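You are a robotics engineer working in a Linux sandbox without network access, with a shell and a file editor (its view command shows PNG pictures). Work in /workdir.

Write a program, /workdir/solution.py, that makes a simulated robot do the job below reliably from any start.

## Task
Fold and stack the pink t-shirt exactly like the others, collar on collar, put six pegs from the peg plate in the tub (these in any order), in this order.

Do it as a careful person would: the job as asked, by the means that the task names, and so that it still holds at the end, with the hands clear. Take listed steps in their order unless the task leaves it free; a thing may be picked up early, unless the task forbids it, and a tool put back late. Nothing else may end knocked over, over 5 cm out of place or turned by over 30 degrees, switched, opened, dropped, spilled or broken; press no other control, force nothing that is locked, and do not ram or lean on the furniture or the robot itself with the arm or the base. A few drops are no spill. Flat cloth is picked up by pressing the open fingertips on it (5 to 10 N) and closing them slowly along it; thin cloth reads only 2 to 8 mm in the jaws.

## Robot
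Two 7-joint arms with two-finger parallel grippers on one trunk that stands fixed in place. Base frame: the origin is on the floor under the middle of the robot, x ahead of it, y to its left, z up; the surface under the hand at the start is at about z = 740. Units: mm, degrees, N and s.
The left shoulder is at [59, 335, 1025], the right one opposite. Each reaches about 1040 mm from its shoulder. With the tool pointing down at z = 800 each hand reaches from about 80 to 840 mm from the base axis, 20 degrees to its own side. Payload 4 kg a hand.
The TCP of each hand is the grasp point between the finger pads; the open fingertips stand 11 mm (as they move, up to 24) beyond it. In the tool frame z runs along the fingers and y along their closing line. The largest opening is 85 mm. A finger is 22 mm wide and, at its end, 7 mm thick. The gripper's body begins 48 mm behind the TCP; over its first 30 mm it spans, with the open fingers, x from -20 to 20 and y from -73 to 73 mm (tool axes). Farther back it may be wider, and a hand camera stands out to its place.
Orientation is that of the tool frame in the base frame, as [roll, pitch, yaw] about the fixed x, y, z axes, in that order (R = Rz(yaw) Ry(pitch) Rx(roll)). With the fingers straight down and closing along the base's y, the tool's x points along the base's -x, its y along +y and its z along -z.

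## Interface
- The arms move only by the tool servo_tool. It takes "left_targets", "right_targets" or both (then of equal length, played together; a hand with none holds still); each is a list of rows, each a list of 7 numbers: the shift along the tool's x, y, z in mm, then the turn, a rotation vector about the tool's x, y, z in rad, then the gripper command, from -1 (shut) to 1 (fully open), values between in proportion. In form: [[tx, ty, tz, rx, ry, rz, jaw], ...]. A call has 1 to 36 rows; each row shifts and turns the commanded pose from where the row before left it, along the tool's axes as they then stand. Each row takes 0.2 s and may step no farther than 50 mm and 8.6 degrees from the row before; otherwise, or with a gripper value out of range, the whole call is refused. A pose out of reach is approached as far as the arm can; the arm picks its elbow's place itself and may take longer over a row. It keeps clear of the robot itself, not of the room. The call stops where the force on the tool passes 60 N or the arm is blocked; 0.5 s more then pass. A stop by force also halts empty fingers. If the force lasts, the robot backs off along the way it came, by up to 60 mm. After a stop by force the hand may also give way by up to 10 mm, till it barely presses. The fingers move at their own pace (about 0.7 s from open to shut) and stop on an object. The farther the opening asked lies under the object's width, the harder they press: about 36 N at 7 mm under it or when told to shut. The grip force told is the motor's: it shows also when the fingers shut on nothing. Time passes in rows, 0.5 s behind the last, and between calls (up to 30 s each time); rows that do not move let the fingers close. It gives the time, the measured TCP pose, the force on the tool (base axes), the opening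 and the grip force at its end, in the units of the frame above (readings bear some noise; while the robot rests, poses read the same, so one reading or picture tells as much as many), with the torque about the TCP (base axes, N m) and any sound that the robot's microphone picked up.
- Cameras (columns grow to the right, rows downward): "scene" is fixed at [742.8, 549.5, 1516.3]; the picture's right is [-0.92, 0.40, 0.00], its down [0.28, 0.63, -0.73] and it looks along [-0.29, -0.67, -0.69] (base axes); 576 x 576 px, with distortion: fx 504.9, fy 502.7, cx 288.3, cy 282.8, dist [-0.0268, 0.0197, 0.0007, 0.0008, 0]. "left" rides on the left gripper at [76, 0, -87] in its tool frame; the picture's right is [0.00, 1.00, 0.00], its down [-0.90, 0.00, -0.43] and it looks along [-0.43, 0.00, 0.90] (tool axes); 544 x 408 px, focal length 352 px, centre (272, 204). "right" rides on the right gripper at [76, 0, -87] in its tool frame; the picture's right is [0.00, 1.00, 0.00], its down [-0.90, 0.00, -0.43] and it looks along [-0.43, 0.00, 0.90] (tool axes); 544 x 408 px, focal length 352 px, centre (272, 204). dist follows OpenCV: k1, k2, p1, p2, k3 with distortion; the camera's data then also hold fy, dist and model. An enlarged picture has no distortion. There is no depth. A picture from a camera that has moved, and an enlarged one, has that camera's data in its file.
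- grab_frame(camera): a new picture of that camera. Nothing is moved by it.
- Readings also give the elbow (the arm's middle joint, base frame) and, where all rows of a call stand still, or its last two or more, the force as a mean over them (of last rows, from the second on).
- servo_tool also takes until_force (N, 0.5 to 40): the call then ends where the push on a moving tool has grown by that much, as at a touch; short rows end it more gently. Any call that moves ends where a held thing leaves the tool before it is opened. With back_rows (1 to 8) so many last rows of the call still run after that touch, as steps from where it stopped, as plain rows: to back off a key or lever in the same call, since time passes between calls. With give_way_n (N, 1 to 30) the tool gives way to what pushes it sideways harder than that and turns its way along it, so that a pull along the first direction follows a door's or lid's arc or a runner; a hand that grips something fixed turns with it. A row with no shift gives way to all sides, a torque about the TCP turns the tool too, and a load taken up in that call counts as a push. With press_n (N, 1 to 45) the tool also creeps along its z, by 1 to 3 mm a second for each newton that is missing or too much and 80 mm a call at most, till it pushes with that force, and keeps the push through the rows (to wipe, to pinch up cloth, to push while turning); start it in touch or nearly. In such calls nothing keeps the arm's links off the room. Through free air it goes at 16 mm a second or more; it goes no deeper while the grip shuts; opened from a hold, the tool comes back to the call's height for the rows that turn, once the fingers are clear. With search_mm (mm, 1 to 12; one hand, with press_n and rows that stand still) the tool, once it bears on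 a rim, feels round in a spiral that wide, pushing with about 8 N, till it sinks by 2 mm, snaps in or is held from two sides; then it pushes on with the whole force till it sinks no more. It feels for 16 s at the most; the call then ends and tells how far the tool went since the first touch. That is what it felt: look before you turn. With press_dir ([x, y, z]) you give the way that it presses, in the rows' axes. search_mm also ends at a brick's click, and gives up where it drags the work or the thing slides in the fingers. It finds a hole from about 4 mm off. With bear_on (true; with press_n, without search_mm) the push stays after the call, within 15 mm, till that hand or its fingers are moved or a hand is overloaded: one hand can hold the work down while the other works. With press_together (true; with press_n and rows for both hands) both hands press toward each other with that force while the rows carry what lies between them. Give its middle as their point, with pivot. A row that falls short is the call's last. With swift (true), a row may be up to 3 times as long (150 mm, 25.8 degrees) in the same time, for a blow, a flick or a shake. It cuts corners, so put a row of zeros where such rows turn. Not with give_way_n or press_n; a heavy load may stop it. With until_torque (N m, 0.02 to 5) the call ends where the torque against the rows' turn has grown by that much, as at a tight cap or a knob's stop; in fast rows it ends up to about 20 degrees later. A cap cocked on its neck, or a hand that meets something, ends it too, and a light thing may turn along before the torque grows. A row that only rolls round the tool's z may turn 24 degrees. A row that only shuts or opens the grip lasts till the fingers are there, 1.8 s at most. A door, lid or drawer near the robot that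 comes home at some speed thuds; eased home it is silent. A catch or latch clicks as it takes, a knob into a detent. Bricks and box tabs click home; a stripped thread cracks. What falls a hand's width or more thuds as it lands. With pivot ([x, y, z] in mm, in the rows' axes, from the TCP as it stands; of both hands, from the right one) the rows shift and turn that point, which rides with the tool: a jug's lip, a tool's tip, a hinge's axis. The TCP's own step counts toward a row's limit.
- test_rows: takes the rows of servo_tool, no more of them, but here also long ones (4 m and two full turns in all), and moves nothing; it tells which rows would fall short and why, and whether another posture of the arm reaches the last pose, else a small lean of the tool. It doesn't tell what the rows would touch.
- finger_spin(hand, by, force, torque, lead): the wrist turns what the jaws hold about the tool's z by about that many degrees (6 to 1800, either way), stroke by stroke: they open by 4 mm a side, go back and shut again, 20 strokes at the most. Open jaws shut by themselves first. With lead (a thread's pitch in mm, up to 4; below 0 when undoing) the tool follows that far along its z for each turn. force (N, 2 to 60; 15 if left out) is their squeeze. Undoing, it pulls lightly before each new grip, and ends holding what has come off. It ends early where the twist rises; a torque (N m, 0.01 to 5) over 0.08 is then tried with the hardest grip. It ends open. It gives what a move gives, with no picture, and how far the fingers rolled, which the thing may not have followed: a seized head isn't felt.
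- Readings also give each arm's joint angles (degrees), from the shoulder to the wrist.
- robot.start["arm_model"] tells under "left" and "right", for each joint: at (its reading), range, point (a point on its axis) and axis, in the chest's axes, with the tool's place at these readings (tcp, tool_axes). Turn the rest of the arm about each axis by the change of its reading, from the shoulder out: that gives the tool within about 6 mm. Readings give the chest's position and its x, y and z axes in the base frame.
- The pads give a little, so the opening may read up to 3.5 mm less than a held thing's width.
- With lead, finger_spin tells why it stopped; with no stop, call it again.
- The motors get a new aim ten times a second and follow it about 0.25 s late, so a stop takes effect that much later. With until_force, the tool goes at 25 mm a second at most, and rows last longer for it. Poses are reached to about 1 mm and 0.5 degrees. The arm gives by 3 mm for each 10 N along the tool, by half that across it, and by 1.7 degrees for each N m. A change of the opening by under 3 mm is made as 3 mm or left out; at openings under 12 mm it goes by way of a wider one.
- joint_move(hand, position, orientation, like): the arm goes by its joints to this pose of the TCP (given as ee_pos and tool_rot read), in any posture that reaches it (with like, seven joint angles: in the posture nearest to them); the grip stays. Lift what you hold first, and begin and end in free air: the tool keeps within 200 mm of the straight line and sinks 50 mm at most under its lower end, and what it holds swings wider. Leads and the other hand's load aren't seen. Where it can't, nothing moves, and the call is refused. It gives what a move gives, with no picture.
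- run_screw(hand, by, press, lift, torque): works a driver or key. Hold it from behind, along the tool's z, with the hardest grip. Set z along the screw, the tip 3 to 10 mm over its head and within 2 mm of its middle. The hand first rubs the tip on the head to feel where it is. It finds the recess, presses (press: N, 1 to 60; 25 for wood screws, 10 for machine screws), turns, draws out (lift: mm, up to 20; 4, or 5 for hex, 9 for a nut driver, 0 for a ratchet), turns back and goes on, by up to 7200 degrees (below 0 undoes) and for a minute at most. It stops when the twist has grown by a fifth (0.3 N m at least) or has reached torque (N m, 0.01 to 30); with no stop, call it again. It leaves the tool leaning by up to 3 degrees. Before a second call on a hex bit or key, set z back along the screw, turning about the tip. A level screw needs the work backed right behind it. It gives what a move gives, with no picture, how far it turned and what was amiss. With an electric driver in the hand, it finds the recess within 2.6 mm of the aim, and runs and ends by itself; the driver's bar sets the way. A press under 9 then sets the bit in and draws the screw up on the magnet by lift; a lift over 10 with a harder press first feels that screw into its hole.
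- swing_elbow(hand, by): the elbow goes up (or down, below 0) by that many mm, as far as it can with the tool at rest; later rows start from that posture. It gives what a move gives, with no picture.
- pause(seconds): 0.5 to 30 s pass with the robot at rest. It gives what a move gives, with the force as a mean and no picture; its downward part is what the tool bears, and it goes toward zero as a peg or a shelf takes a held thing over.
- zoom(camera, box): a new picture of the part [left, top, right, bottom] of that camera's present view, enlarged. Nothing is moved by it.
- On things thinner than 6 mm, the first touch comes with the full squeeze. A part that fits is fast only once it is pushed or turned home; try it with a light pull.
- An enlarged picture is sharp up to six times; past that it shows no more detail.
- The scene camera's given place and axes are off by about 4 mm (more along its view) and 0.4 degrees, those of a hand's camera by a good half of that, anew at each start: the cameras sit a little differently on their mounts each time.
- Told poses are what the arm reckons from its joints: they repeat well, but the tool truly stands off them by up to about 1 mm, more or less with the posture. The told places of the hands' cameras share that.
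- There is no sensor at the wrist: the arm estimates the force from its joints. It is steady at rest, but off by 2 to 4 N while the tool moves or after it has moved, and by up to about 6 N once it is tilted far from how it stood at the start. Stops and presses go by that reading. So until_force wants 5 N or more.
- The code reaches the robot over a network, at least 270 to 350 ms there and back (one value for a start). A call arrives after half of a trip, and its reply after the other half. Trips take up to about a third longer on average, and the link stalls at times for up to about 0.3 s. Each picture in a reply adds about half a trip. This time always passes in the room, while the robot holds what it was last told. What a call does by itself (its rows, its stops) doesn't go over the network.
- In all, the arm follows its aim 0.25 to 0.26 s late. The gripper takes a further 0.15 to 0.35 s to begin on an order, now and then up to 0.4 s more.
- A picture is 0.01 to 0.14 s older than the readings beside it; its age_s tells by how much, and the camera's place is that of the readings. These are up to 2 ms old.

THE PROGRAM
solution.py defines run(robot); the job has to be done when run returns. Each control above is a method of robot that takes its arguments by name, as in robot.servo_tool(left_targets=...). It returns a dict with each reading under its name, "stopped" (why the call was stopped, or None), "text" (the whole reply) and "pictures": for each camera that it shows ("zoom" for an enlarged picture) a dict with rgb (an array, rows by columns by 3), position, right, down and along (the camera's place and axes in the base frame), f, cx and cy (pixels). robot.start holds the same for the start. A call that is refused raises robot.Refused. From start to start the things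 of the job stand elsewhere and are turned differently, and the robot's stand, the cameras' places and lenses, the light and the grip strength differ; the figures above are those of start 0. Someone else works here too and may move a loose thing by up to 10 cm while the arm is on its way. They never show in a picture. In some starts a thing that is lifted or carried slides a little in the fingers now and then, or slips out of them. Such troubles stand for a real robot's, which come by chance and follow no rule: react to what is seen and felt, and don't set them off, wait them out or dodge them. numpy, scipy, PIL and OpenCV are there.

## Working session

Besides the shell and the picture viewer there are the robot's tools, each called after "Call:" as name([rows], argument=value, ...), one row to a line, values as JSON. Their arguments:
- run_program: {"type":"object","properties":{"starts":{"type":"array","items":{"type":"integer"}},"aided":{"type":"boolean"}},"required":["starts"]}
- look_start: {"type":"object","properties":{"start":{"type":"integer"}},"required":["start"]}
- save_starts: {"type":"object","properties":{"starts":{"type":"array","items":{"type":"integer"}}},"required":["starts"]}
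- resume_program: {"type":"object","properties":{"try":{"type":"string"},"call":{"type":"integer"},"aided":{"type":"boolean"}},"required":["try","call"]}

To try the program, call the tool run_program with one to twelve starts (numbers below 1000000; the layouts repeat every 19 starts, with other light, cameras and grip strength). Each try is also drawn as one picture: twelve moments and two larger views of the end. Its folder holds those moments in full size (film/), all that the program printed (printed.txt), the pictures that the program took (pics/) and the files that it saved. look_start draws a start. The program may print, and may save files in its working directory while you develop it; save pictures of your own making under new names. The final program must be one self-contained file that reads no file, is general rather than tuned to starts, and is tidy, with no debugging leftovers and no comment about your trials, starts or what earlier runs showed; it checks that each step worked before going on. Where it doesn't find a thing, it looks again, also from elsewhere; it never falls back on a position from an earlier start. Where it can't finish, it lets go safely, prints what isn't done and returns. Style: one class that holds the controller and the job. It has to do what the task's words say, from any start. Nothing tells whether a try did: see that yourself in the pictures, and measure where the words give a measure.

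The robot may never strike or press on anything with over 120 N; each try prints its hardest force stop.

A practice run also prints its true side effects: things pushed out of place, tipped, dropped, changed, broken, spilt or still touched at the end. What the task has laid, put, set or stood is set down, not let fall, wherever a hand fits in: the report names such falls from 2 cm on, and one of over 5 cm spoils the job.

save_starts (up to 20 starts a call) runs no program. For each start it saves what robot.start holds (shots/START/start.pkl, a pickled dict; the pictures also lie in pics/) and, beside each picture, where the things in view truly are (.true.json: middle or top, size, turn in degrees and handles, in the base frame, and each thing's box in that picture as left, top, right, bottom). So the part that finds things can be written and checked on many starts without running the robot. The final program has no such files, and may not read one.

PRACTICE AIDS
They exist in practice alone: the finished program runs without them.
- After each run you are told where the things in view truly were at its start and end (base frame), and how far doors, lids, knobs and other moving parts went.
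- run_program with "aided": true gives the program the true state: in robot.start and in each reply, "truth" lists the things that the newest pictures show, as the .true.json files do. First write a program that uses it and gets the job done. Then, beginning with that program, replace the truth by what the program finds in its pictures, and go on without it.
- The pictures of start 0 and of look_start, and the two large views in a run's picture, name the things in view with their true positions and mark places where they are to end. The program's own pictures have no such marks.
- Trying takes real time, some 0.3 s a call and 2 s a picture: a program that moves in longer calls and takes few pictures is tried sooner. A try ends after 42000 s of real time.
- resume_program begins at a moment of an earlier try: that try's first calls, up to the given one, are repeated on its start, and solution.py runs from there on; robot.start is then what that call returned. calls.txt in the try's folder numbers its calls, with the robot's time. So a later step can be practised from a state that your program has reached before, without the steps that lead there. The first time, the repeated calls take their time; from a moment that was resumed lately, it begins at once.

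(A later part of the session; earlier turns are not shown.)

View /workdir/tmp/v_close.png

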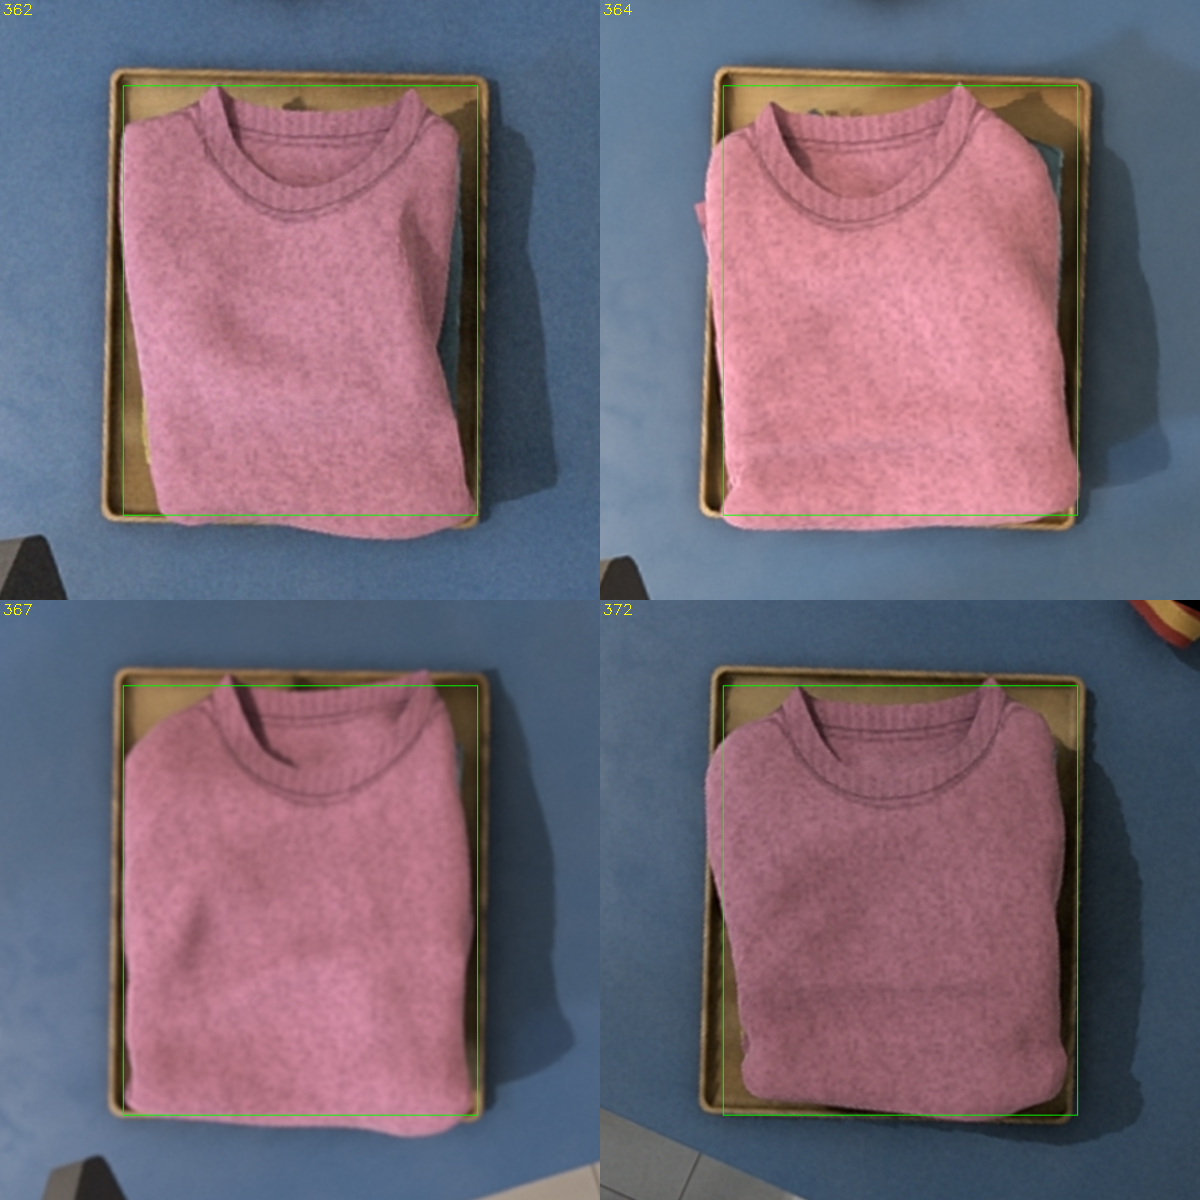

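View /workdir/runs/035_start367/film.png

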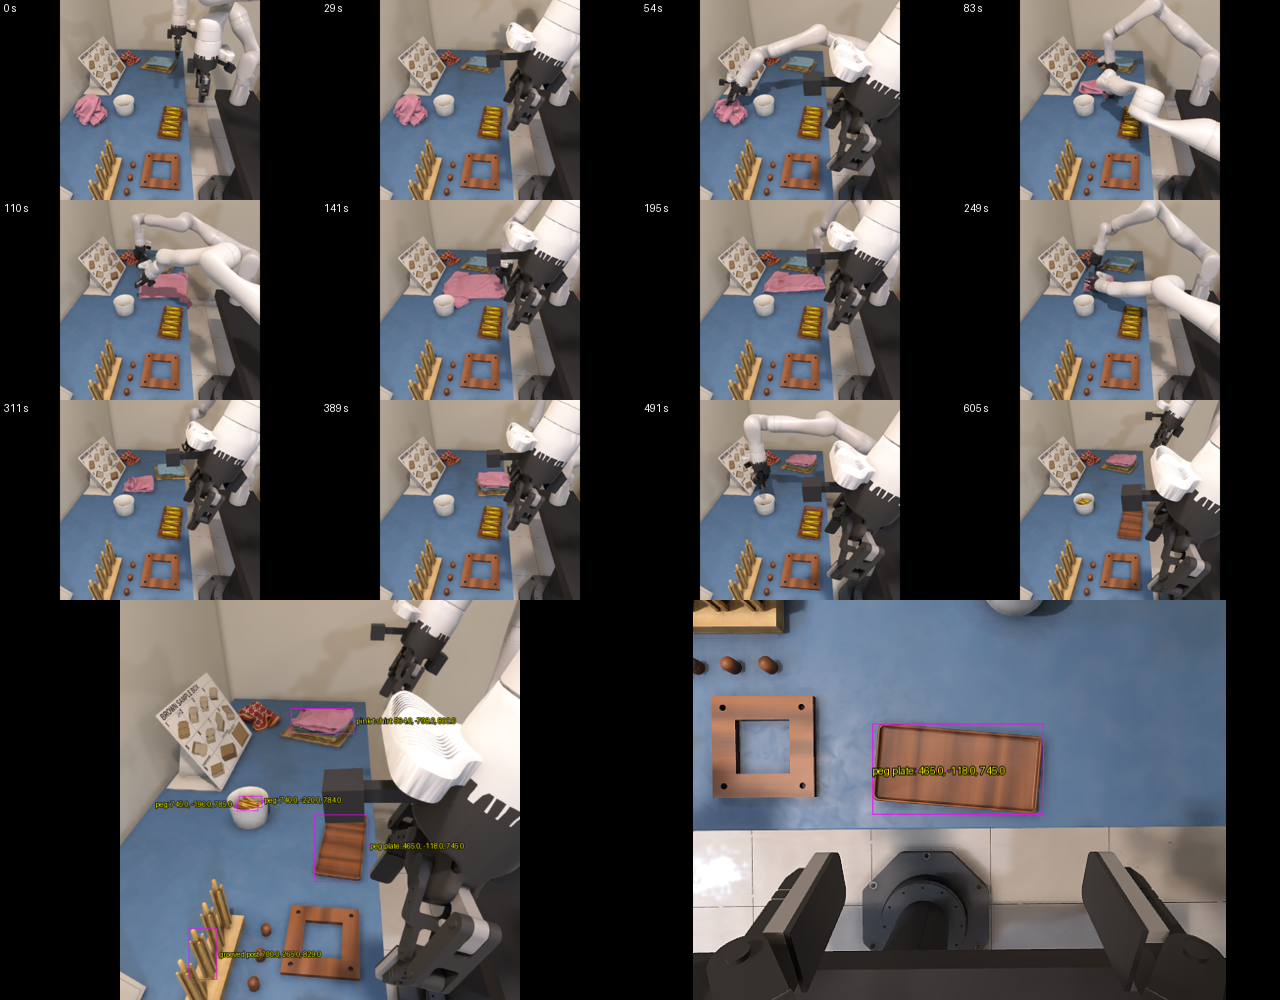

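```bash
cd /workdir && cat > tmp/tubs.py <<'E'
import sys,glob,cv2,numpy as np
run=sys.argv[1]; cols=[]
for r in sorted(glob.glob(f'runs/{run}_start*'),key=lambda r:int(r.split('start')[1])):
    fs=[f for f in sorted(glob.glob(r+'/pics/*.png'))]
    im=cv2.imread(fs[-1]); im=cv2.resize(im,(408,306),interpolation=cv2.INTER_AREA)
    cv2.putText(im,r.split('start')[1]+' '+fs[-1].split('/')[-1],(2,14),0,.5,(0,255,255),1); cols.append(im)
while len(cols)%3: cols.append(cols[0]*0)
cv2.imwrite('tmp/tubs.png',np.vstack([np.hstack(cols[i:i+3]) for i in range(0,len(cols),3)]))
E
python3 tmp/tubs.py 035; cat solution.py | sed -n 1,420p
```

```text
"""Folds the pink t-shirt, stacks it on the pile of folded shirts, then puts the six pegs in the tub.

The shirt is drawn out of its heap, spread by its sleeves, turned over by its hem so that it lies
flat on its front, folded in from both sides, folded in half, and laid on the pile collar up.
For that last step the pile's tray is slid within reach of both hands, and afterwards put back.
Lengths are in mm and angles in degrees, in the robot's base frame.
"""
import re
from contextlib import suppress
from itertools import chain, product

import cv2
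import numpy as np
from scipy import ndimage
from scipy.optimize import least_squares
from scipy.spatial import cKDTree
from scipy.spatial.transform import Rotation

# The robot.
HANDS = ("left", "right")
SIDE = {"left": 1, "right": -1}
SHOULDER = {"left": np.array([59.0, 335.0, 1025.0]), "right": np.array([59.0, -335.0, 1025.0])}
UPPER_ARM, FOREARM, WRIST_TO_TCP, TCP_TO_TIP = 421.0, 314.0, 310.0, 24.2
# The bulk of a hand as balls (x, y, z, radius) in the tool frame.
HAND_BALLS = np.array([(80, 0, -90, 28), (0, 0, -80, 42), (0, 0, -180, 50), (0, 0, -310, 60),
                       (0, 42, -45, 24), (0, -42, -45, 24)])
EMPTY = 1.2  # shut jaws that read less than this hold nothing

# Heights and sizes of the things. Their places are taken from pictures.
TABLE = 740.0
HEAP_TOP = TABLE + 111
PILE_TOP, PILE_WIDTH, PILE_LENGTH = TABLE + 46, 189.0, 229.0
TRAY_HALF = np.array([112.5, 135.0])
TUB_FLOOR, TUB_RIM, TUB_RADIUS = TABLE + 4, TABLE + 75, 58.0
PEGS, PEG_FOOT, PEG_HEIGHT = 6, TABLE + 4, 16.0
PEG_GRIP, PEG_HELD = 11.0, 13.5  # the opening asked for a peg, and the least that is read with one in the jaws

# Half the outline of the flat shirt: u across from its middle, v down from the collar.
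HALF_SHIRT = np.array([(0, 13), (51, 0), (62, 13), (135, 44), (247, 114), (198, 195), (162, 185), (162, 437), (0, 437)], float)
SHIRT_LENGTH, SHIRT_WIDTH, SLEEVE_REACH = 437.0, 324.0, 240.0

# The folds.
CREASE = 88.0  # how far from the shirt's middle its sides are folded in
SLEEVE_PULL = 22.0  # how far a sleeve is drawn toward the collar, which keeps the side seam taut
HEM_STOP = 88.0  # how far short of the collar's edge the hands lay the hem
FOLD_GAIN = 13.0  # how far the fold moves on over the pile as the hands let go of it

# Ways of two hands that lay hanging cloth: v, height, and how far the fingers lean toward the cloth.
SLEEVE_LAY = [(110, 420, 30), (45, 385, 45), (85, 305, 45), (240, 135, 25), (385, 40, 0), (415, 14, 0)]
HEM_LAY = [(-15, 470, 30), (-15, 428, 45), (15, 408, 45), (28, 355, 45), (196, 156, 25), (378, 36, 0), (416, 8, 0)]
STACK_LAY = [(250, 190, 0), (195, 172, 0), (100, 105, 17), (40, 52, 31), (0, 14, 35)]

# The grid on which the table is mapped.
MAP_ORIGIN, MAP_CELL, MAP_SHAPE = np.array([60.0, -1500.0]), 4.0, (290, 750)


class Mishap(Exception):
    """A step did not come out as it should."""


class Miss(Mishap):
    """A grip failed before anything was moved, so the step can simply be tried again."""


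# ---------------------------------------------------------------- plane geometry

def unit(degrees):
    return np.stack([np.cos(np.radians(degrees)), np.sin(np.radians(degrees))], -1)


def bearing(vector):
    return float(np.degrees(np.arctan2(vector[1], vector[0])))


def wrap(degrees, period=360.0):
    return (degrees + period / 2) % period - period / 2


def norm(vectors):
    return np.linalg.norm(vectors, axis=-1)


def place(frame, points):
    """A frame is (x, y, bearing of v); its points are (u, v), with u a quarter turn clockwise from v."""
    points = np.asarray(points, float)
    return frame[..., :2] + points[..., :1] * unit(frame[..., 2] - 90) + points[..., 1:] * unit(frame[..., 2])


def local(frame, points):
    """The inverse of `place`."""
    return (np.asarray(points, float) - frame[:2]) @ unit(frame[2] - np.array([90, 0])).T


def heading(frame, way):
    return bearing(place(frame, way) - frame[:2])


def resample(ring, step):
    ring = np.vstack([ring, ring[:1]])
    way = np.r_[0, np.cumsum(norm(np.diff(ring, axis=0)))]
    at = np.arange(0, way[-1], step)
    return np.c_[np.interp(at, way, ring[:, 0]), np.interp(at, way, ring[:, 1])]


def area(ring):
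    return cv2.contourArea(ring.astype(np.float32))


def middle(ring):
    moments = cv2.moments(ring.astype(np.float32))
    return np.array([moments["m10"], moments["m01"]]) / moments["m00"]


def box(ring):
    """The smallest rectangle round a ring: middle, width, length and bearing of the length."""
    centre, (a, b), angle = cv2.minAreaRect(ring.astype(np.float32))
    return np.array(centre), min(a, b), max(a, b), angle if a > b else angle + 90


def corner(ring, way, among=slice(None)):
    """The ring's farthest point along `way`, and the unit vector from there into the ring."""
    tip = ring[among][np.argmax(ring[among] @ way)]
    inward = ring[norm(ring - tip) < 35].mean(0) - tip
    return tip, inward / max(norm(inward), 1e-6)


def register(model, ring, frame):
    """Moves the frame till its model points lie on the ring. Also gives each point's distance from it."""
    tree = cKDTree(ring)
    for scale in (15.0, 3.0):
        fit = least_squares(lambda d: tree.query(place(frame + d - 100, model))[0], np.full(3, 100.0),
                            loss="cauchy", f_scale=scale, diff_step=0.004, x_scale=[1, 1, 0.3], max_nfev=25)
        frame = frame + fit.x - 100
    return frame, tree.query(place(frame, model))[0]


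SHIRT = resample(np.vstack([HALF_SHIRT, HALF_SHIRT[::-1] * [-1, 1]]), 8.0)
TRAY = resample(np.array([(-1, -1), (1, -1), (1, 1), (-1, 1)]) * TRAY_HALF, 6.0)


def fit_shirt(ring):
    """The frame of a flat shirt with this outline, and the misfit of each point of its model."""
    tree = cKDTree(ring)
    frames = [np.r_[middle(ring) - middle(SHIRT)[1] * unit(turn), turn] for turn in range(0, 360, 10)]
    frames.sort(key=lambda frame: np.minimum(tree.query(place(frame, SHIRT))[0], 40).mean())
    return min((register(SHIRT, ring, frame) for frame in frames[:2]), key=lambda fit: np.minimum(fit[1], 40).mean())


# ---------------------------------------------------------------- pictures

def ground(picture, pixels, z):
    """Where the rays through these pixels (column, row) meet the level z."""
    flat = (np.asarray(pixels, float) + 0.5 - [picture["cx"], picture["cy"]]) / picture["f"]
    rays = flat[:, :1] * picture["right"] + flat[:, 1:] * picture["down"] + picture["along"]
    eye = np.asarray(picture["position"], float)
    return eye[:2] + rays[:, :2] * ((z - eye[2]) / np.minimum(rays[:, 2], -0.05))[:, None]


def sample(picture, layer, points, z):
    """The values of a per-pixel layer at a grid of places (x, y) on the level z; 0 outside the picture."""
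    rays = np.dstack([points, np.full(points.shape[:2], z)]) - picture["position"]
    scale = picture["f"] / np.maximum(rays @ picture["along"], 1e-3)
    columns = np.clip(rays @ picture["right"] * scale + picture["cx"] - 0.5, -9, 9999).astype(np.float32)
    rows = np.clip(rays @ picture["down"] * scale + picture["cy"] - 0.5, -9, 9999).astype(np.float32)
    return cv2.remap(layer.astype(np.float32), columns, rows, cv2.INTER_LINEAR)


def colours(picture):
    """Masks of the colours that matter, with the camera's cast judged from the blue table."""
    rgb = cv2.GaussianBlur(picture["rgb"].astype(np.float32), (0, 0), 0.7)
    red, green, blue = np.moveaxis(np.log(rgb + 4), -1, 0)
    warm, purple = red - blue, red + blue - 2 * green
    if (warm < -0.25).mean() > 0.05:
        purple = purple - np.clip(np.median(purple[warm < -0.25]), -0.12, 0.06)
    lit = rgb.max(-1) > 45
    masks = {
        "table": (warm < -0.15) & (np.abs(purple) < 0.085),
        "pink": (purple > 0.28) & (red - green < 0.95) & (red - green > 0.16) & (blue - green > -0.12),
        "cyan": (warm < -0.06) & (purple < -0.075) & lit,
        "brown": (warm > 0.3) & (purple < 0.28),
        "yellow": (warm > 0.2) & (purple < -0.05 - 0.3 * warm) & lit,
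        "white": (warm > -0.13) & (warm < 0.33) & (np.abs(purple) < 0.13) & (rgb.max(-1) > 70),
    }
    return {name: mask if name == "yellow" else ndimage.binary_opening(mask) for name, mask in masks.items()}


def outlines(picture, mask, z):
    """The blobs of a mask as (outline on the level z, whether it is wholly in the picture), largest first."""
    found = []
    for pixels in cv2.findContours(mask.astype(np.uint8), cv2.RETR_EXTERNAL, cv2.CHAIN_APPROX_NONE)[0]:
        if cv2.contourArea(pixels) >= 40:
            pixels = pixels[:, 0]
            whole = pixels.min() > 2 and (pixels.max(0) < np.array(mask.shape[::-1]) - 3).all()
            smooth = ndimage.gaussian_filter1d(pixels.astype(float), 1.2, axis=0, mode="wrap")
            found.append((resample(ground(picture, smooth, z), 1.0), bool(whole)))
    return sorted(found, key=lambda blob: -area(blob[0]))


def find_pink(picture, z):
    """The pink shirt's outline on the level z, or None."""
    blobs = outlines(picture, colours(picture)["pink"], z)
    return blobs[0][0] if blobs and area(blobs[0][0]) > 6000 else None


def find_pile(picture):
    """The frame of the top shirt (its middle, with v toward the collar), and whether all of it is in view."""
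    cyan = colours(picture)["cyan"]
    for ring, whole in outlines(picture, cyan, PILE_TOP - 5):
        centre, _, length, along = box(ring)
        if area(ring) < 9000 or length > 1.25 * PILE_LENGTH:
            continue
        grid = np.stack(np.meshgrid(np.arange(-60, 61, 2.0), np.arange(25, 96, 2.0)), -1)
        shade = cv2.GaussianBlur(np.log(picture["rgb"][..., 1] + 4.0), (0, 0), 1.0)
        creases = []
        for end in (grid, -grid):
            points = place(np.r_[centre, along], end)
            inside = ndimage.binary_erosion(sample(picture, cyan, points, PILE_TOP) > 0.5, iterations=6, border_value=1)
            lines = np.abs(ndimage.gaussian_laplace(sample(picture, shade, points, PILE_TOP), 2.0))
            creases.append((lines * inside).sum() / (inside.sum() + 1))
        frame = np.r_[centre, wrap(along + (180 if creases[1] > creases[0] else 0))]
        return frame, whole and area(ring) > 0.75 * PILE_WIDTH * PILE_LENGTH
    return None, False


def find_tray(picture, guess):
    """The frame of the tray under a shirt that has the frame `guess`. Its collar end shows best."""
    masks = colours(picture)
    laden = ndimage.binary_closing(masks["brown"] | masks["cyan"] | masks["yellow"] | masks["pink"], iterations=2)
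    for (ring, _), turn in product(outlines(picture, laden, TABLE + 10), (0, -25, 25)):
        if cv2.pointPolygonTest(ring.astype(np.float32), tuple(guess[:2]), False) > 0:
            frame, misfit = register(TRAY[TRAY[:, 1] > 0], ring, register(TRAY, ring, guess + (0, 0, turn))[0])
            if np.median(misfit) < 3:
                return frame
    return None


def find_tub(picture):
    """The middle of the tub's rim: a circle that is white just inside and not just outside."""
    steps = np.arange(-600, 601, 2.0)
    grid = np.stack(np.meshgrid(steps, steps, indexing="ij"), -1) + np.asarray(picture["position"][:2])
    white = sample(picture, colours(picture)["white"], grid, TUB_RIM)
    radii = 2 * np.hypot(*np.mgrid[-36:37, -36:37]) - TUB_RADIUS
    inner, outer = (radii > -7) & (radii < 0), (radii > 1) & (radii < 8)
    score = cv2.filter2D(white, -1, (inner / inner.sum() - outer / outer.sum()).astype(np.float32))
    best = np.unravel_index(np.argmax(score), score.shape)
    if score[best] < 0.53:
        return None
    return grid[(score > 0.9 * score[best]) & (norm(grid - grid[best]) < 12)].mean(0)


def find_pegs(picture):
    """Yellow things of a peg's size that stand out from what is round them, each as a frame with v along it."""
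    _, green, blue = np.moveaxis(picture["rgb"] + 4.0, -1, 0)
    level, pegs = PEG_FOOT + 0.6 * PEG_HEIGHT, []
    for ring, whole in outlines(picture, colours(picture)["yellow"], level):
        hull = resample(cv2.convexHull(ring.astype(np.float32))[:, 0].astype(float), 1.0)
        if not whole or len(hull) < 130:
            continue
        moments = cv2.moments(hull.astype(np.float32))
        frame = np.r_[middle(hull), bearing((moments["mu20"] - moments["mu02"], 2 * moments["mu11"])) / 2]
        shape = local(frame, hull)
        width, length = np.ptp(shape, axis=0)
        inside, around = (sample(picture, green - blue / 2, place(frame, shape * scale)[None], level)
                          for scale in (0.6, (1 + 10 / width, 1.2)))
        vivid = np.percentile(sample(picture, green / blue, ring[None], level), 75) > 1.5
        if 62 < length < 92 and 11 < width < 38 and vivid and np.percentile(around, 60) < 0.66 * np.percentile(inside, 75):
            pegs.append(np.r_[place(frame, (0, shape[:, 1].min() + length / 2)), frame[2]])
    return pegs


# ---------------------------------------------------------------- poses
# A pose is (x, y, z of the TCP, azimuth of the tool's x, lean x, lean y, opening). The lean tells by how
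# many degrees, and to which side, the fingers point away from straight down.

def tool_axes(poses):
    c, s = np.cos(np.radians(poses[..., 3])), np.sin(np.radians(poses[..., 3]))
    zero = np.zeros_like(c)
    upright = np.stack([c, s, zero, s, -c, zero, zero, zero, zero - 1], -1).reshape(*c.shape, 3, 3)
    return Rotation.from_rotvec(np.stack([poses[..., 5], -poses[..., 4], zero], -1), degrees=True).as_matrix() @ upright


def poses_at(points, az, leans, opening, offsets):
    """The poses that put the tool's points `offsets` at `points`, one for each lean."""
    poses = np.zeros((len(leans), 7))
    poses[:, 3], poses[:, 4:6], poses[:, 6] = az, leans, opening
    poses[:, :3] = points - (tool_axes(poses) @ np.asarray(offsets, float)[..., None])[..., 0]
    return poses


def strain(hand, poses):
    """How far (mm or degrees) poses lie outside the arm's comfortable range; 0 inside."""
    fingers = tool_axes(poses)[..., 2]
    arm = poses[..., :3] - WRIST_TO_TCP * fingers - SHOULDER[hand]
    span = np.clip(norm(arm), 266, 712)[..., None]
    line = arm / norm(arm)[..., None]
    up = [0, 0, 1] - line[..., 2:] * line
    along = (span ** 2 + FOREARM ** 2 - UPPER_ARM ** 2) / (2 * span)
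    forearm = (along * line - np.sqrt(FOREARM ** 2 - along ** 2) * up / (norm(up)[..., None] + 1e-9)) / FOREARM
    bend = np.degrees(np.arccos(np.clip((forearm * fingers).sum(-1), -1, 1)))
    return np.abs(norm(arm) - span[..., 0]) + np.maximum(bend - 106, 0) + np.maximum(110 - arm[..., 0], 0)


def carried(poses, points):
    """Where points of the tool frame are, for each pose."""
    return poses[:, None, :3] + np.einsum("nij,kj->nki", tool_axes(poses), np.asarray(points, float))


def gaps(left, right):
    """The room between the two hands, for each pair of poses."""
    centres, radii = HAND_BALLS[:, :3], HAND_BALLS[:, 3]
    apart = norm(carried(left, centres)[:, None, :, None] - carried(right, centres)[None, :, None])
    return (apart - radii - radii[:, None]).min((2, 3))


def outward(hand, point):
    """The bearing from a hand's shoulder to a point."""
    return bearing(np.asarray(point[:2]) - SHOULDER[hand][:2])


def finger_length(opening):
    """How far the fingertips stand beyond the TCP."""
    return TCP_TO_TIP - 57.15 * (1 - np.sqrt(1 - (opening / 114.3 - 0.103) ** 2))


def shifted(pose, by=(0, 0, 0), opening=None):
    return np.r_[pose[:3] + by, pose[3:6], pose[6] if opening is None else opening]


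def servo_rows(path):
    """The rows for servo_tool that lead from each pose of a path to the next."""
    rows = []
    for a, b in zip(path, path[1:]):
        axes = tool_axes(a)
        turn = Rotation.from_matrix(axes.T @ tool_axes(b)).as_rotvec()
        rows.append(np.r_[axes.T @ (b[:3] - a[:3]), turn, np.clip(b[6] / 42.5 - 1, -1, 1)].tolist())
    return rows


def clearance(free):
    """For each cell of a map, how far it lies inside the free part (below 0: outside)."""
    return MAP_CELL * (ndimage.distance_transform_edt(free) - ndimage.distance_transform_edt(~free))


LEANS = np.stack(np.meshgrid(np.arange(-100, 101, 4.0), np.arange(-100, 101, 4.0)), -1).reshape(-1, 2)


class Job:
    """Controls the two arms and does the job."""

    def __init__(self, robot):
        self.robot = robot
        self.now = robot.start
        self.aim = {}  # the pose that each hand was last told to take
        for hand in HANDS:
            roll = self.now[hand + "_joint angles"][6]
            self.aim[hand] = self.measured(hand, outward(hand, self.now[hand + "_ee_pos"]) - SIDE[hand] * roll)
        self.margin = 20  # how far a hand that pinches cloth keeps from tall things
        self.cells = MAP_ORIGIN + MAP_CELL * np.stack(np.mgrid[:MAP_SHAPE[0], :MAP_SHAPE[1]], -1)
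        self.bare = np.zeros(MAP_SHAPE, bool)
        self.low = np.zeros(MAP_SHAPE, bool)
        self.views = []
        # From the map: the table's cells, front edge and right end, and the room at each cell for cloth, fingertips and hands.
        self.table = self.front = self.wall = self.room = self.tip_room = self.hand_room = None
        # Frames: where the flat shirt should lie, where it does lie, the pile, and its tray.
        self.plan = self.frame = self.pile = self.tray = None
        self.ring = None  # the pink shirt's outline as last seen
        self.folder = None  # the hand that folds the sides

    @staticmethod
    def retry(step, look):
        """Does a step; after a miss, looks and tries again."""
        for _ in range(2):
            try:
                return step()
            except Miss:
                look()
        return step()

    # ------------------------------------------------------------ moving

    def measured(self, hand, near_az):
        """The pose that the hand reads, its azimuth within half a turn of `near_az`."""
        axes = Rotation.from_euler("xyz", self.now[hand + "_tool_rot"], degrees=True).as_matrix()
        fingers = axes[:, 2]
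        lean = unit(bearing(fingers)) * bearing((-fingers[2], norm(fingers[:2])))
        upright = Rotation.from_rotvec([-lean[1], lean[0], 0.0], degrees=True).as_matrix() @ axes
        az = near_az + wrap(bearing(upright[:, 0]) - near_az)
        return np.r_[self.now[hand + "_ee_pos"], az, lean, self.now[hand + "_opening"]]

    def tip(self, hand):
        return self.aim[hand][:3] + TCP_TO_TIP * tool_axes(self.aim[hand])[:, 2]

    def pose(self, hand, point, az=None, opening=None, lean=(0, 0), offset=(0, 0, TCP_TO_TIP), shun=()):
        """The pose with the fingertips at a point, as near to the wished lean as the arm allows.

        `shun` holds the bearings toward which the lean had better not give way."""
        az = self.aim[hand][3] if az is None else az
        opening = self.aim[hand][6] if opening is None else opening
        options = poses_at(point, az, LEANS + lean, opening, offset)
        cost = 20 * strain(hand, options) + norm(LEANS) + 1e3 * (norm(LEANS + lean) > 105)
        cost += sum(3 * np.maximum(LEANS @ unit(way), 0) for way in shun)
        return options[np.argmin(cost)]

    def raised(self, hand, pose, height):
        """A pose that much higher, leaning more if the arm needs it."""
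        return self.pose(hand, pose[:3] + (0, 0, height), pose[3], pose[6], pose[4:6], (0, 0, 0))

    def best_hand(self, *points):
        """The hand that reaches all the points with the least lean."""
        def effort(hand):
            return max(norm(self.pose(hand, point)[4:6]) + 0.01 * norm(point - SHOULDER[hand]) for point in map(np.array, points))
        return min(HANDS, key=effort)

    def move(self, routes, step=48.0, resumes=8, **options):
        """Takes the hands through their waypoints together; a waypoint is a pose or (pose, step).

        Returns False if the touch asked for in the options ended the move."""
        routes = {hand: route if isinstance(route, list) else [route] for hand, route in routes.items()}
        paths = {hand: [self.aim[hand]] for hand in routes}
        for k in range(max(map(len, routes.values()))):
```

View /workdir/tmp/tubs.png

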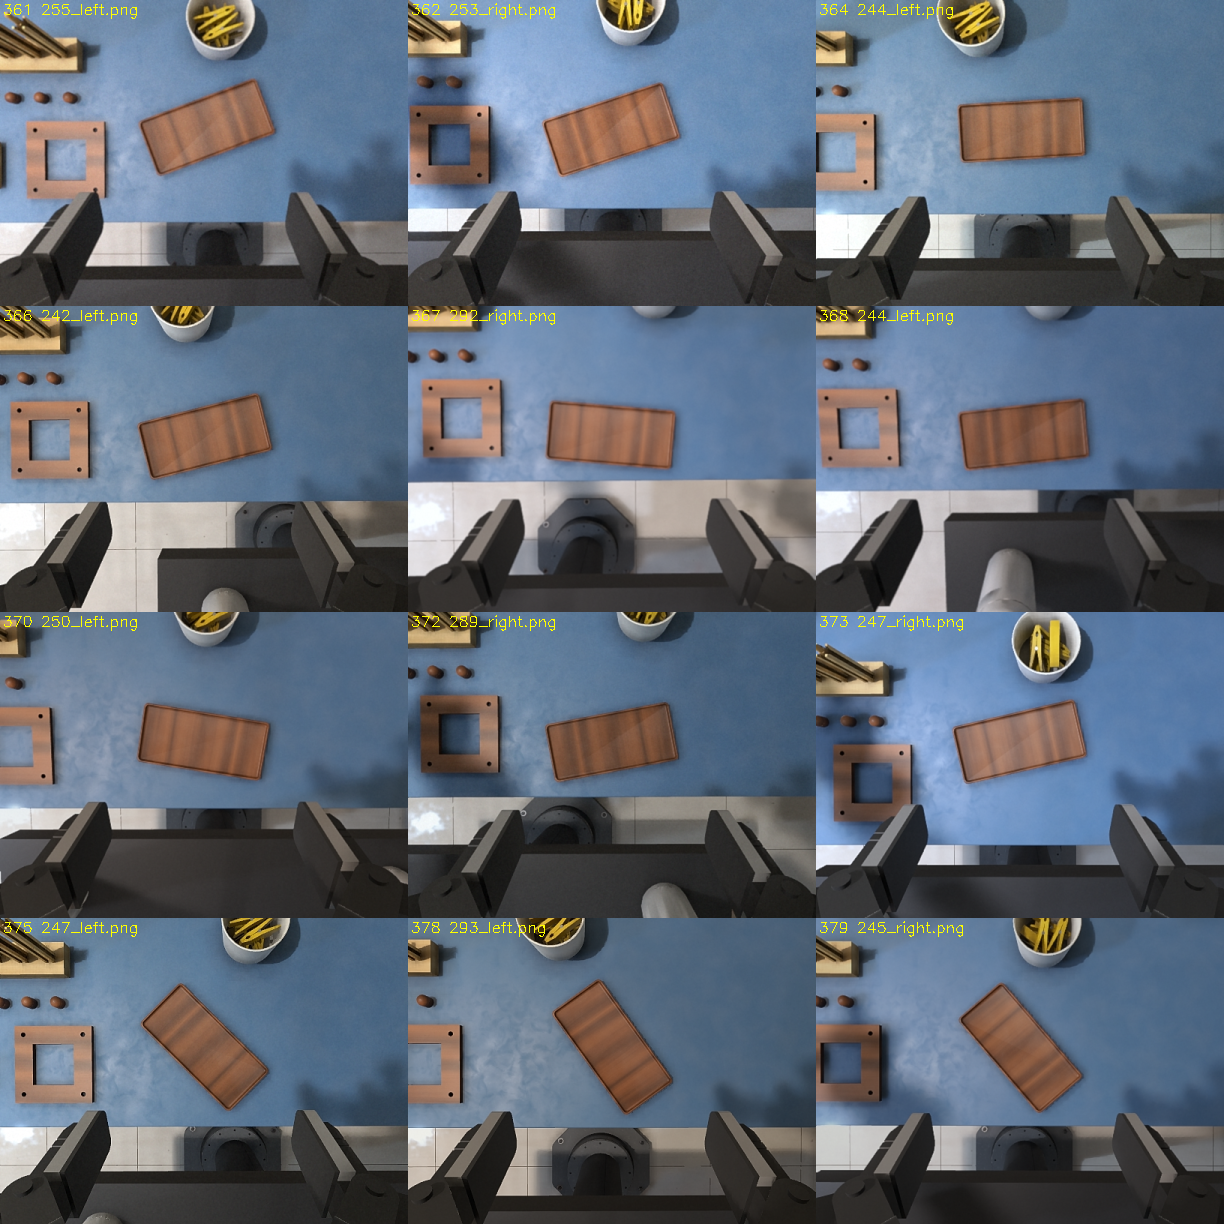

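```bash
cd /workdir && sed -n 420,800p solution.py
```

```text
        for k in range(max(map(len, routes.values()))):
            goals, count = {}, 1
            for hand, route in routes.items():
                goal = route[min(k, len(route) - 1)]
                goals[hand], pace = goal if isinstance(goal, tuple) else (goal, step)
                change = goals[hand] - paths[hand][-1]
                turn = abs(change[3]) + norm(change[4:6])
                count = max(count, norm(change[:3]) / pace, turn / 8)
            for hand, goal in goals.items():
                part = np.linspace(paths[hand][-1], goal, int(np.ceil(count - 1e-6)) + 1)[1:]
                part[:, 6] = goal[6]
                paths[hand].extend(part)
        count = len(paths[next(iter(paths))]) - 1
        for first in range(0, count, 36):
            parts = {hand: np.array(path[first:first + 37]) for hand, path in paths.items()}
            rows = {hand + "_targets": servo_rows(part) for hand, part in parts.items()}
            self.now = self.robot.servo_tool(**rows, **options)
            stopped = self.now["stopped"] or ""
            cut = re.search(r"row (\d+)", stopped + "".join(str(text) for key, text in self.now.items() if "out of reach" in key))
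            done = min(first + (int(cut[1]) if cut else 36), count)
            for hand, path in paths.items():
                self.aim[hand] = path[done].copy()
                if stopped or cut:
                    self.aim[hand][:6] = self.measured(hand, path[done][3])[:6]
            if not (stopped or cut):
                continue
            unloaded = max(norm(self.now[hand + "_contact_force"]) for hand in paths) < 8
            if stopped and "held thing" not in stopped and not (unloaded and "blocked;" in stopped):
                if "until_force" in options:
                    return False
                raise Mishap("the arm met something")
            if not resumes or not stopped and any(norm(self.aim[hand][:3] - path[done][:3]) > 30 for hand, path in paths.items()):
                raise Mishap("a place was out of reach")
            return self.move({hand: path[done + (not stopped):] for hand, path in paths.items()}, step, resumes - 1, **options)
        return True

    def swing(self, hand, pose):
        """Goes to a pose by the joints, into the posture with the elbow up and the wrist unwound."""
        axes = tool_axes(pose)
        out = outward(hand, pose[:3] - WRIST_TO_TCP * axes[:, 2])
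        like = [-SIDE[hand] * out, 15, 0, 80, 0, 80, float(np.clip(-SIDE[hand] * (pose[3] - out), -170, 170))]
        try:
            self.now = self.robot.joint_move(hand=hand, position=pose[:3].tolist(), like=like,
                                             orientation=Rotation.from_matrix(axes).as_euler("xyz", degrees=True).tolist())
            self.aim[hand][:6] = self.measured(hand, pose[3])[:6] if self.now["stopped"] else pose[:6]
        except self.robot.Refused:
            self.move({hand: pose})

    def straighten(self, hand):
        """Over many moves the elbow sinks to one side and the wrist may flip over, which uses up the joints' range."""
        joints, pose = self.now[hand + "_joint angles"], self.aim[hand].copy()
        if abs(joints[4]) > 90:  # a flipped wrist rolls back without a wide swing only while it is nearly straight
            ahead = np.r_[600, SHOULDER[hand][1], 1150, 0, 50, 0, pose[6]]
            with suppress(Mishap):
                self.move({hand: ahead}, resumes=0)
            self.swing(hand, ahead)
        if max(abs(joints[2]), abs(joints[4])) > 35:
            self.swing(hand, pose)

    def parked(self, hand, clear_of):
        """A pose high up on the hand's own side, well away from a place."""
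        y = SIDE[hand] * max(260, SIDE[hand] * clear_of[1] + 500)
        return self.pose(hand, (440, y, 1130), 0, 85, (20, 0))

    def alone(self, hand, pose, place_of_work):
        """Takes one empty hand to a pose and the other out of its way."""
        other = HANDS[hand == "left"]
        goals = {hand: pose, other: self.parked(other, place_of_work)}
        with suppress(Mishap):
            self.move({each: self.raised(each, aim, np.clip(920 - aim[2], 0, 200)) for each, aim in self.aim.items()}, resumes=0)
        try:
            self.move(goals)
        except Mishap:
            for each in (other, hand):
                self.swing(each, goals[each])
                self.aim[each][6] = goals[each][6]
        for each in HANDS:
            self.straighten(each)

    # ------------------------------------------------------------ looking

    def picture(self, hand):
        return self.robot.grab_frame(camera=hand)["pictures"][hand]

    def view(self, hand, point, distance, opening=85):
        """Looks down on a point, which comes to lie a little above the open fingers in the picture."""
        sight = np.array([76.0, 0.0, -87.0]) + distance * np.array([-0.35, 0.0, 0.937])
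        self.alone(hand, self.pose(hand, point, 0, opening, (25, 0), sight), point)
        return self.picture(hand)

    def chart(self, picture):
        """Enters in the map where a picture shows bare table, and where nothing but flat wooden things."""
        masks = colours(picture)
        self.views.append(picture)
        self.bare |= sample(picture, masks["table"], self.cells, TABLE) > 0.5
        self.low |= sample(picture, masks["table"] | masks["brown"], self.cells, TABLE) > 0.5
        labels, _ = ndimage.label(ndimage.binary_opening(self.bare, iterations=2))
        if not labels.any():
            raise Mishap("the table was not found")
        self.table = labels == 1 + np.argmax(np.bincount(labels.ravel())[1:])
        self.front, self.wall = np.percentile(self.cells[self.table][:, 0], 2), self.cells[self.table][:, 1].min()
        before = self.cells[..., 0] < self.front + 12
        self.room = clearance(self.table)
        self.tip_room = clearance(self.table | before)
        self.hand_room = clearance(ndimage.binary_closing(self.low, iterations=2) | before)

    @staticmethod
    def lookup(layer, points):
        cells = np.clip(np.rint((points[..., :2] - MAP_ORIGIN) / MAP_CELL).astype(int), 0, np.array(MAP_SHAPE) - 1)
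        return layer[cells[..., 0], cells[..., 1]]

    def sweep(self):
        """Pictures from high up all along the table, keeping well inside the part of it seen so far."""
        for hand, way in (("right", -1), ("left", 1)):
            y = 250.0 * way
            for _ in range(4):
                self.alone(hand, self.pose(hand, (490, y, 1290), 0, 85, (37, 0)), (490, y))
                picture = self.picture(hand)
                self.chart(picture)
                yield picture
                farther = min(way * y + 300, (way * self.cells[self.table][:, 1]).max() - 280, 760)
                if farther < way * y + 80:
                    break
                y = way * farther

    def search(self, find, what, pictures=None):
        """What `find` makes of the first picture that shows the thing; if none at hand does, new ones are taken."""
        for picture in chain(pictures or self.views[::-1], self.sweep()):
            found = find(picture)
            if found is not None:
                return found
        raise Mishap(f"{what} was not found")

    # ------------------------------------------------------------ the lie of the table

    def survey(self):
        """Finds the pile and the free stretch of table where the shirt can be spread."""
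        for hand, y in (("left", 400), ("right", -200)):
            self.swing(hand, self.pose(hand, (494, y, 1290), 0, 85, (37, 0)))
        for hand in HANDS:
            self.chart(self.picture(hand))
        self.see_pile()
        self.chart(self.views.pop())
        self.plan_spread()
        for opening in (0, 85):
            self.chart(self.view_patch(opening))
        self.plan_spread()

    def see_pile(self):
        guess, turned = self.pile, 0 if self.pile is None else self.pile[2]
        for _ in range(4):
            if guess is None:
                guess = self.search(lambda picture: find_pile(picture)[0], "the pile")
            point = np.r_[guess[:2], PILE_TOP]
            self.views.append(self.view(self.best_hand(point), point, 440))
            found, whole = find_pile(self.views[-1])
            if found is not None:
                found[2] = turned + wrap(found[2] - turned)
            tray = find_tray(self.views[-1], found) if whole and norm(found[:2] - guess[:2]) < 50 else None
            if tray is not None:
                self.pile, self.tray = found, tray
                return
            if found is None:
                self.views.clear()
            guess = found
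        raise Mishap("the pile was not found")

    def plan_spread(self):
        """Chooses the frame for the flat shirt: collar away, clear of other things and in reach of both hands."""
        inside = np.stack(np.meshgrid([-100, -35, 35, 100], np.arange(60, 400, 65)), -1).reshape(-1, 2)
        model = np.minimum(np.vstack([SHIRT[::2], inside]), [999, SHIRT_LENGTH - 10])
        necks = self.cells[::2, ::2][self.room[::2, ::2] > 0]
        options = []
        for turn in range(-16, 17, 4):
            spread = necks[:, None] + place(np.array([0, 0, 180 + turn]), model)
            cost = (np.maximum(25 - self.lookup(self.room, spread), 0) ** 2).mean(1) + 0.3 * abs(turn)
            cost += 0.05 * np.maximum(60 - self.lookup(self.room, spread[:, np.abs(model[:, 0]) > 150]).min(1), 0)
            for hand in HANDS:
                far = necks + place(np.array([0, 0, 180 + turn]), (SIDE[hand] * 142, 0))
                cost += 0.25 * np.maximum(norm(far - SHOULDER[hand][:2]) - 930, 0)
            options.append((cost.min(), np.r_[necks[np.argmin(cost)], 180 + turn]))
        self.plan = min(options, key=lambda option: option[0])[1]
        self.folder = self.best_hand(*(self.spot(u, v) for u in (-150, 150) for v in (100, 400)))

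    def spot(self, u, v, height=0):
        return np.r_[place(self.plan, (u, v)), TABLE + height]

    def view_patch(self, opening=85):
        return self.view(self.folder, self.spot(0, 190), 680, opening)

    def see_shirt(self):
        self.ring = self.search(lambda picture: find_pink(picture, TABLE + 6), "the pink shirt", [self.view_patch()])

    # ------------------------------------------------------------ handling cloth

    def touch_poses(self, hand, spot, inward, turn, opening, level, slack, centred):
        """The best poses whose fingertips stand on a spot and close along the bearing `inward`, and their costs.

        The spot moves inward and the closing line turns as far as reach, nearby things and a later `turn` demand.
        Leaning fingers touch with one edge: that edge comes on the spot, or their middle if `centred`."""
        insets, offs, tilts = [0, 6, 12, 20, 30, 42], np.arange(-slack, slack + 1, 10), np.r_[-32:25:8, 30:55:6]
        inset, off, side, tilt = (a.ravel() for a in np.meshgrid(insets, offs, [-90, 90], tilts))
        out = outward(hand, spot)
        az = out + wrap(inward + off + side - out)
        edges = np.c_[-9 * np.clip(tilt / 16, -1, 1), 0 * az, np.full(len(az), finger_length(opening))]
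        points = np.c_[spot + inset[:, None] * unit(inward) + centred * edges[:, :1] * unit(az), np.full(len(az), level)]
        poses = poses_at(points, az, tilt[:, None] * unit(az), opening, edges)
        sections = ((11, opening / 2 + 8, finger_length(opening)), (14, opening / 2 + 30, -22), (20, opening / 8 + 63, -48))
        bulk = [(x * deep, y * wide, z) for x in (-1, 1) for y in (-1, 0, 1) for deep, wide, z in sections]
        bulk = carried(poses, bulk + [(x, y, -80) for x in (-38, 60, 100) for y in (-30, 30)])
        scrape = (np.maximum(10 - self.lookup(self.tip_room, bulk), 0) * (bulk[..., 2] < TABLE + 25)
                  + np.maximum(self.margin - self.lookup(self.hand_room, bulk), 0) * (bulk[..., 2] < TUB_RIM + 8)).max(1)
        twist = np.maximum(np.abs(az - out), np.abs(az + turn - out))
        cost = (10 * strain(hand, poses) + 6 * scrape + inset + 0.8 * np.abs(off) + 0.5 * np.abs(tilt) - 0.01 * tilt
                + 0.1 * twist + 10 * np.maximum(twist - 145, 0))
        best = np.argsort(cost)[:250]
        return poses[best], cost[best]

    def pinch(self, grips, opening=40, bias=1.0, level=TABLE, slack=30, centred=False):
        """Pinches up cloth; a grip is (spot, bearing into the cloth, turn to follow).

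        With a bias of 1 the inner finger stays where it is, so the cloth beyond it is not dragged."""
        poses, costs = zip(*(self.touch_poses(hand, *grip, opening, level, slack, centred) for hand, grip in grips.items()))
        total = costs[0] if len(grips) == 1 else costs[0][:, None] + costs[1] + 5 * np.maximum(28 - gaps(*poses), 0)
        best = np.unravel_index(np.argmin(total), total.shape)
        touch = {hand: options[index] for hand, options, index in zip(grips, poses, best)}
        self.move({hand: [self.raised(hand, pose, 170), shifted(pose, (0, 0, 85))] for hand, pose in touch.items()})
        above = (0, 0, 30 if level > TABLE else 22)
        if not self.move({hand: shifted(pose, above) for hand, pose in touch.items()}, until_force=20):
            self.move({hand: shifted(pose, (0, 0, 120)) for hand, pose in touch.items()})
            self.margin += 10
            raise Miss("something stands in the hand's way")
        routes = {}
        for hand, pose in touch.items():
            _, across, fingers = tool_axes(pose).T
            across = across * np.sign(across[:2] @ unit(grips[hand][1]))
            pressed = shifted(pose, (0, 0, -3))
            routes[hand] = [(pressed, 10), pressed]
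            for gap in [*np.arange(opening - 14, 0, -14), 0, 0, 0]:
                rise = fingers * (finger_length(opening) - finger_length(gap))
                routes[hand].append(shifted(pressed, rise + across * bias * (opening - max(gap, 4)) / 2, gap))
        self.move(routes)
        self.confirm_grip(grips)

    def confirm_grip(self, hands):
        for _ in range(3):
            if max(self.now[hand + "_opening"] for hand in hands) > 11:
                self.now = self.robot.pause(seconds=0.7)
        if min(self.now[hand + "_opening"] for hand in hands) < EMPTY:
            self.let_go({hand: np.zeros(2) for hand in hands})
            raise Miss("the fingers caught nothing")

    def let_go(self, ways, opening=40, stroke=(6, 14)):
        """Opens the hands and draws them off, each its own way, first by a stroke (out, up) over the cloth.

        They yield as they open, so that the finger on the cloth's side pushes no pleat into it."""
        routes = {}
        for hand, way in ways.items():
            way = np.r_[way, 0]
            start = shifted(self.aim[hand], way * 0.4 * (opening - 4), opening)
            end = shifted(start, way * stroke[0] + (0, 0, stroke[1]))
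            routes[hand] = [start, start, (end, 14), self.raised(hand, shifted(end, way * 6), 50)]
        with suppress(Mishap):
            self.move(routes, resumes=2)

    def release(self):
        """After a mishap: lowers whatever the hands still hold till it rests, and lets go."""
        down = {hand: self.pose(hand, np.r_[self.tip(hand)[:2], TABLE + 15], lean=aim[4:6]) for hand, aim in self.aim.items()
                if aim[6] < 15 and self.now[hand + "_opening"] > EMPTY and self.tip(hand)[2] > TABLE + 40}
        if down:
            with suppress(Mishap):
                self.move(down, until_force=8)
        self.let_go({hand: np.zeros(2) for hand in HANDS}, opening=30)

    def arc(self, hand, target, turn, lean, rise, count=7):
        """Waypoints that carry held cloth over to a target, as a page is turned."""
        start, aim, route = self.tip(hand), self.aim[hand], []
        for part in np.arange(1, count + 1) / count:
            way = 0.35 * (1 - np.cos(np.pi * part)) + 0.3 * part
            point = start + (target - start) * way + (0, 0, rise * norm(target - start) * np.sin(np.pi * part))
            route.append(self.pose(hand, point, aim[3] + turn * way, 0, (1 - way) * aim[4:6] + way * lean))
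        return route

    def lay_with_both(self, turns, way, spans, shift=(0, 0)):
        """Lifts what both hands hold, spreads it as far as it gives, and lays it down toward the robot."""
        ahead = -unit(self.plan[2])
        azimuths = {hand: self.aim[hand][3] + turns[hand] for hand in HANDS}

        def poses(span, v, height, lean):
            points = {hand: self.spot(SIDE[hand] * span / 2 + shift[0], v + shift[1], height) for hand in HANDS}
            return {hand: self.pose(hand, points[hand], azimuths[hand], 0, lean * ahead) for hand in HANDS}

        def apart():
            return norm(self.tip("left") - self.tip("right"))

        def pull():
            return np.subtract(self.now["right_contact_force"], self.now["left_contact_force"])[:2] @ unit(self.plan[2] - 90) / 2

        widest = spans[0]
        lifted = poses(min(apart(), widest), *way[0])
        self.move({hand: [shifted(self.aim[hand], (0, 0, 60)), lifted[hand]] for hand in HANDS})
        if not self.move(poses(widest, *way[0]), 10, until_force=8) or pull() > 3:
            widest = apart() - 2 * pull()
        stations = [poses(min(span, widest), *point) for span, point in zip(spans, way)]
        self.move({hand: [station[hand] for station in stations] for hand in HANDS}, 45)
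        self.let_go({hand: unit(heading(self.plan, (SIDE[hand], 1))) for hand in HANDS})

    # ------------------------------------------------------------ spreading the shirt

    def draw_out_heap(self):
        """Takes the heap by its crown and trails it over the table, which leaves the sleeves at its tail."""
        def find_heap(picture):
            ring = find_pink(picture, TABLE + 25)
            return None if ring is None else middle(ring)

        centre = self.search(find_heap, "the pink shirt")
        hand = self.best_hand(np.r_[centre, TABLE + 65], self.spot(0, 40, 50))
        for _ in range(3):
            seen = find_heap(self.view(hand, np.r_[centre, TABLE + 25], 450))
            if seen is None:
                raise Miss("the pink shirt is not where it was")
            centre, off = seen, norm(seen - centre)
            if off < 40:
                break
        az = 21
        crown = self.pose(hand, np.r_[centre + 14 * unit(az), HEAP_TOP - 46], az, 85, 35 * unit(az))
        approach = [shifted(crown, (-50, -15, 120)), shifted(crown, (-30, -10, 50))]
        self.move({hand: [*approach, (crown, 30), shifted(crown, opening=0)]})
        self.confirm_grip([hand])
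        lifted = self.pose(hand, np.r_[centre - (45, 0), TABLE + 370], lean=crown[4:6])
        self.move({hand: [shifted(self.aim[hand], (-15, 0, 60)), lifted]})
        reach = [norm(self.spot(0, 250) - SHOULDER[each]) for each in HANDS]
        u = np.clip(0.1 * (reach[0] - reach[1]), -45, 45)
        self.move({hand: self.pose(hand, self.spot(u, 315, 340), self.plan[2] - 270)})
        self.move({hand: [self.pose(hand, self.spot(u, v, height)) for v, height in ((315, 246), (175, 136), (35, 46))]})
        self.let_go({hand: np.zeros(2)}, opening=70)

    def corners(self, across, down):
        """For each hand, the outline's corner that lies farthest to its side and along v in this proportion."""
        return {hand: corner(self.ring, unit(heading(self.plan, (SIDE[hand] * across, down)))) for hand in HANDS}

    def spread_by_sleeves(self, down):
        """Hangs the shirt from its sleeves and lays it with the hem at the far end, but in easy reach of both hands."""
        grips = {hand: (tip + 16 * inward, bearing(inward), 0) for hand, (tip, inward) in self.corners(1, down).items()}
        self.pinch(grips, bias=0.5, slack=70)
        short = [np.clip(norm(self.spot(SIDE[hand] * 140, 90)[:2] - SHOULDER[hand][:2]) - 865, 0, 45) for hand in HANDS]
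        shift = (0.7 * (short[0] - short[1]), max(short))
        self.lay_with_both(dict.fromkeys(HANDS, 0), SLEEVE_LAY, [400, 400, 400, 400, 340, 290], shift)

    def turn_over_by_hem(self):
        turns = {hand: -90 * SIDE[hand] for hand in HANDS}
        self.pinch({hand: (tip + 16 * inward, heading(self.plan, (-SIDE[hand], 1)), turns[hand])
                    for hand, (tip, inward) in self.corners(0.6, -1).items()}, bias=0.5)
        self.lay_with_both(turns, HEM_LAY, [SHIRT_WIDTH - 40] * len(HEM_LAY))

    def flatten(self):
        """Lays the shirt out again and again till it lies flat on its front, collar at the far end."""
        self.retry(self.draw_out_heap, self.views.clear)
        down = 0.55
        self.see_shirt()
        for worst in (11, 14, 18, 24):
            self.retry(lambda: self.spread_by_sleeves(down), self.see_shirt)
            self.see_shirt()
            self.retry(self.turn_over_by_hem, self.see_shirt)
            self.see_shirt()
            self.frame, misfit = fit_shirt(self.ring)
            body, collar = np.abs(SHIRT[:, 0]) < SHIRT_WIDTH / 2 + 1, SHIRT[:, 1] < 20
            nearer, askew = local(self.plan, self.frame[:2])[1], abs(wrap(self.frame[2] - self.plan[2]))
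            if max(misfit[body].mean(), misfit[collar].mean(), 0.45 * nearer) < worst and askew < 20:
                return
            down = -0.2
        raise Mishap("the shirt would not lie flat")

    # ------------------------------------------------------------ folding

    def track(self, still):
        """Looks again and moves the shirt's frame with the part of the outline that should be unchanged."""
        before = local(self.frame, self.ring[::6])
        self.see_shirt()
        frame, _ = register(before[still(*before.T)], self.ring, self.frame)
        self.frame = frame
```

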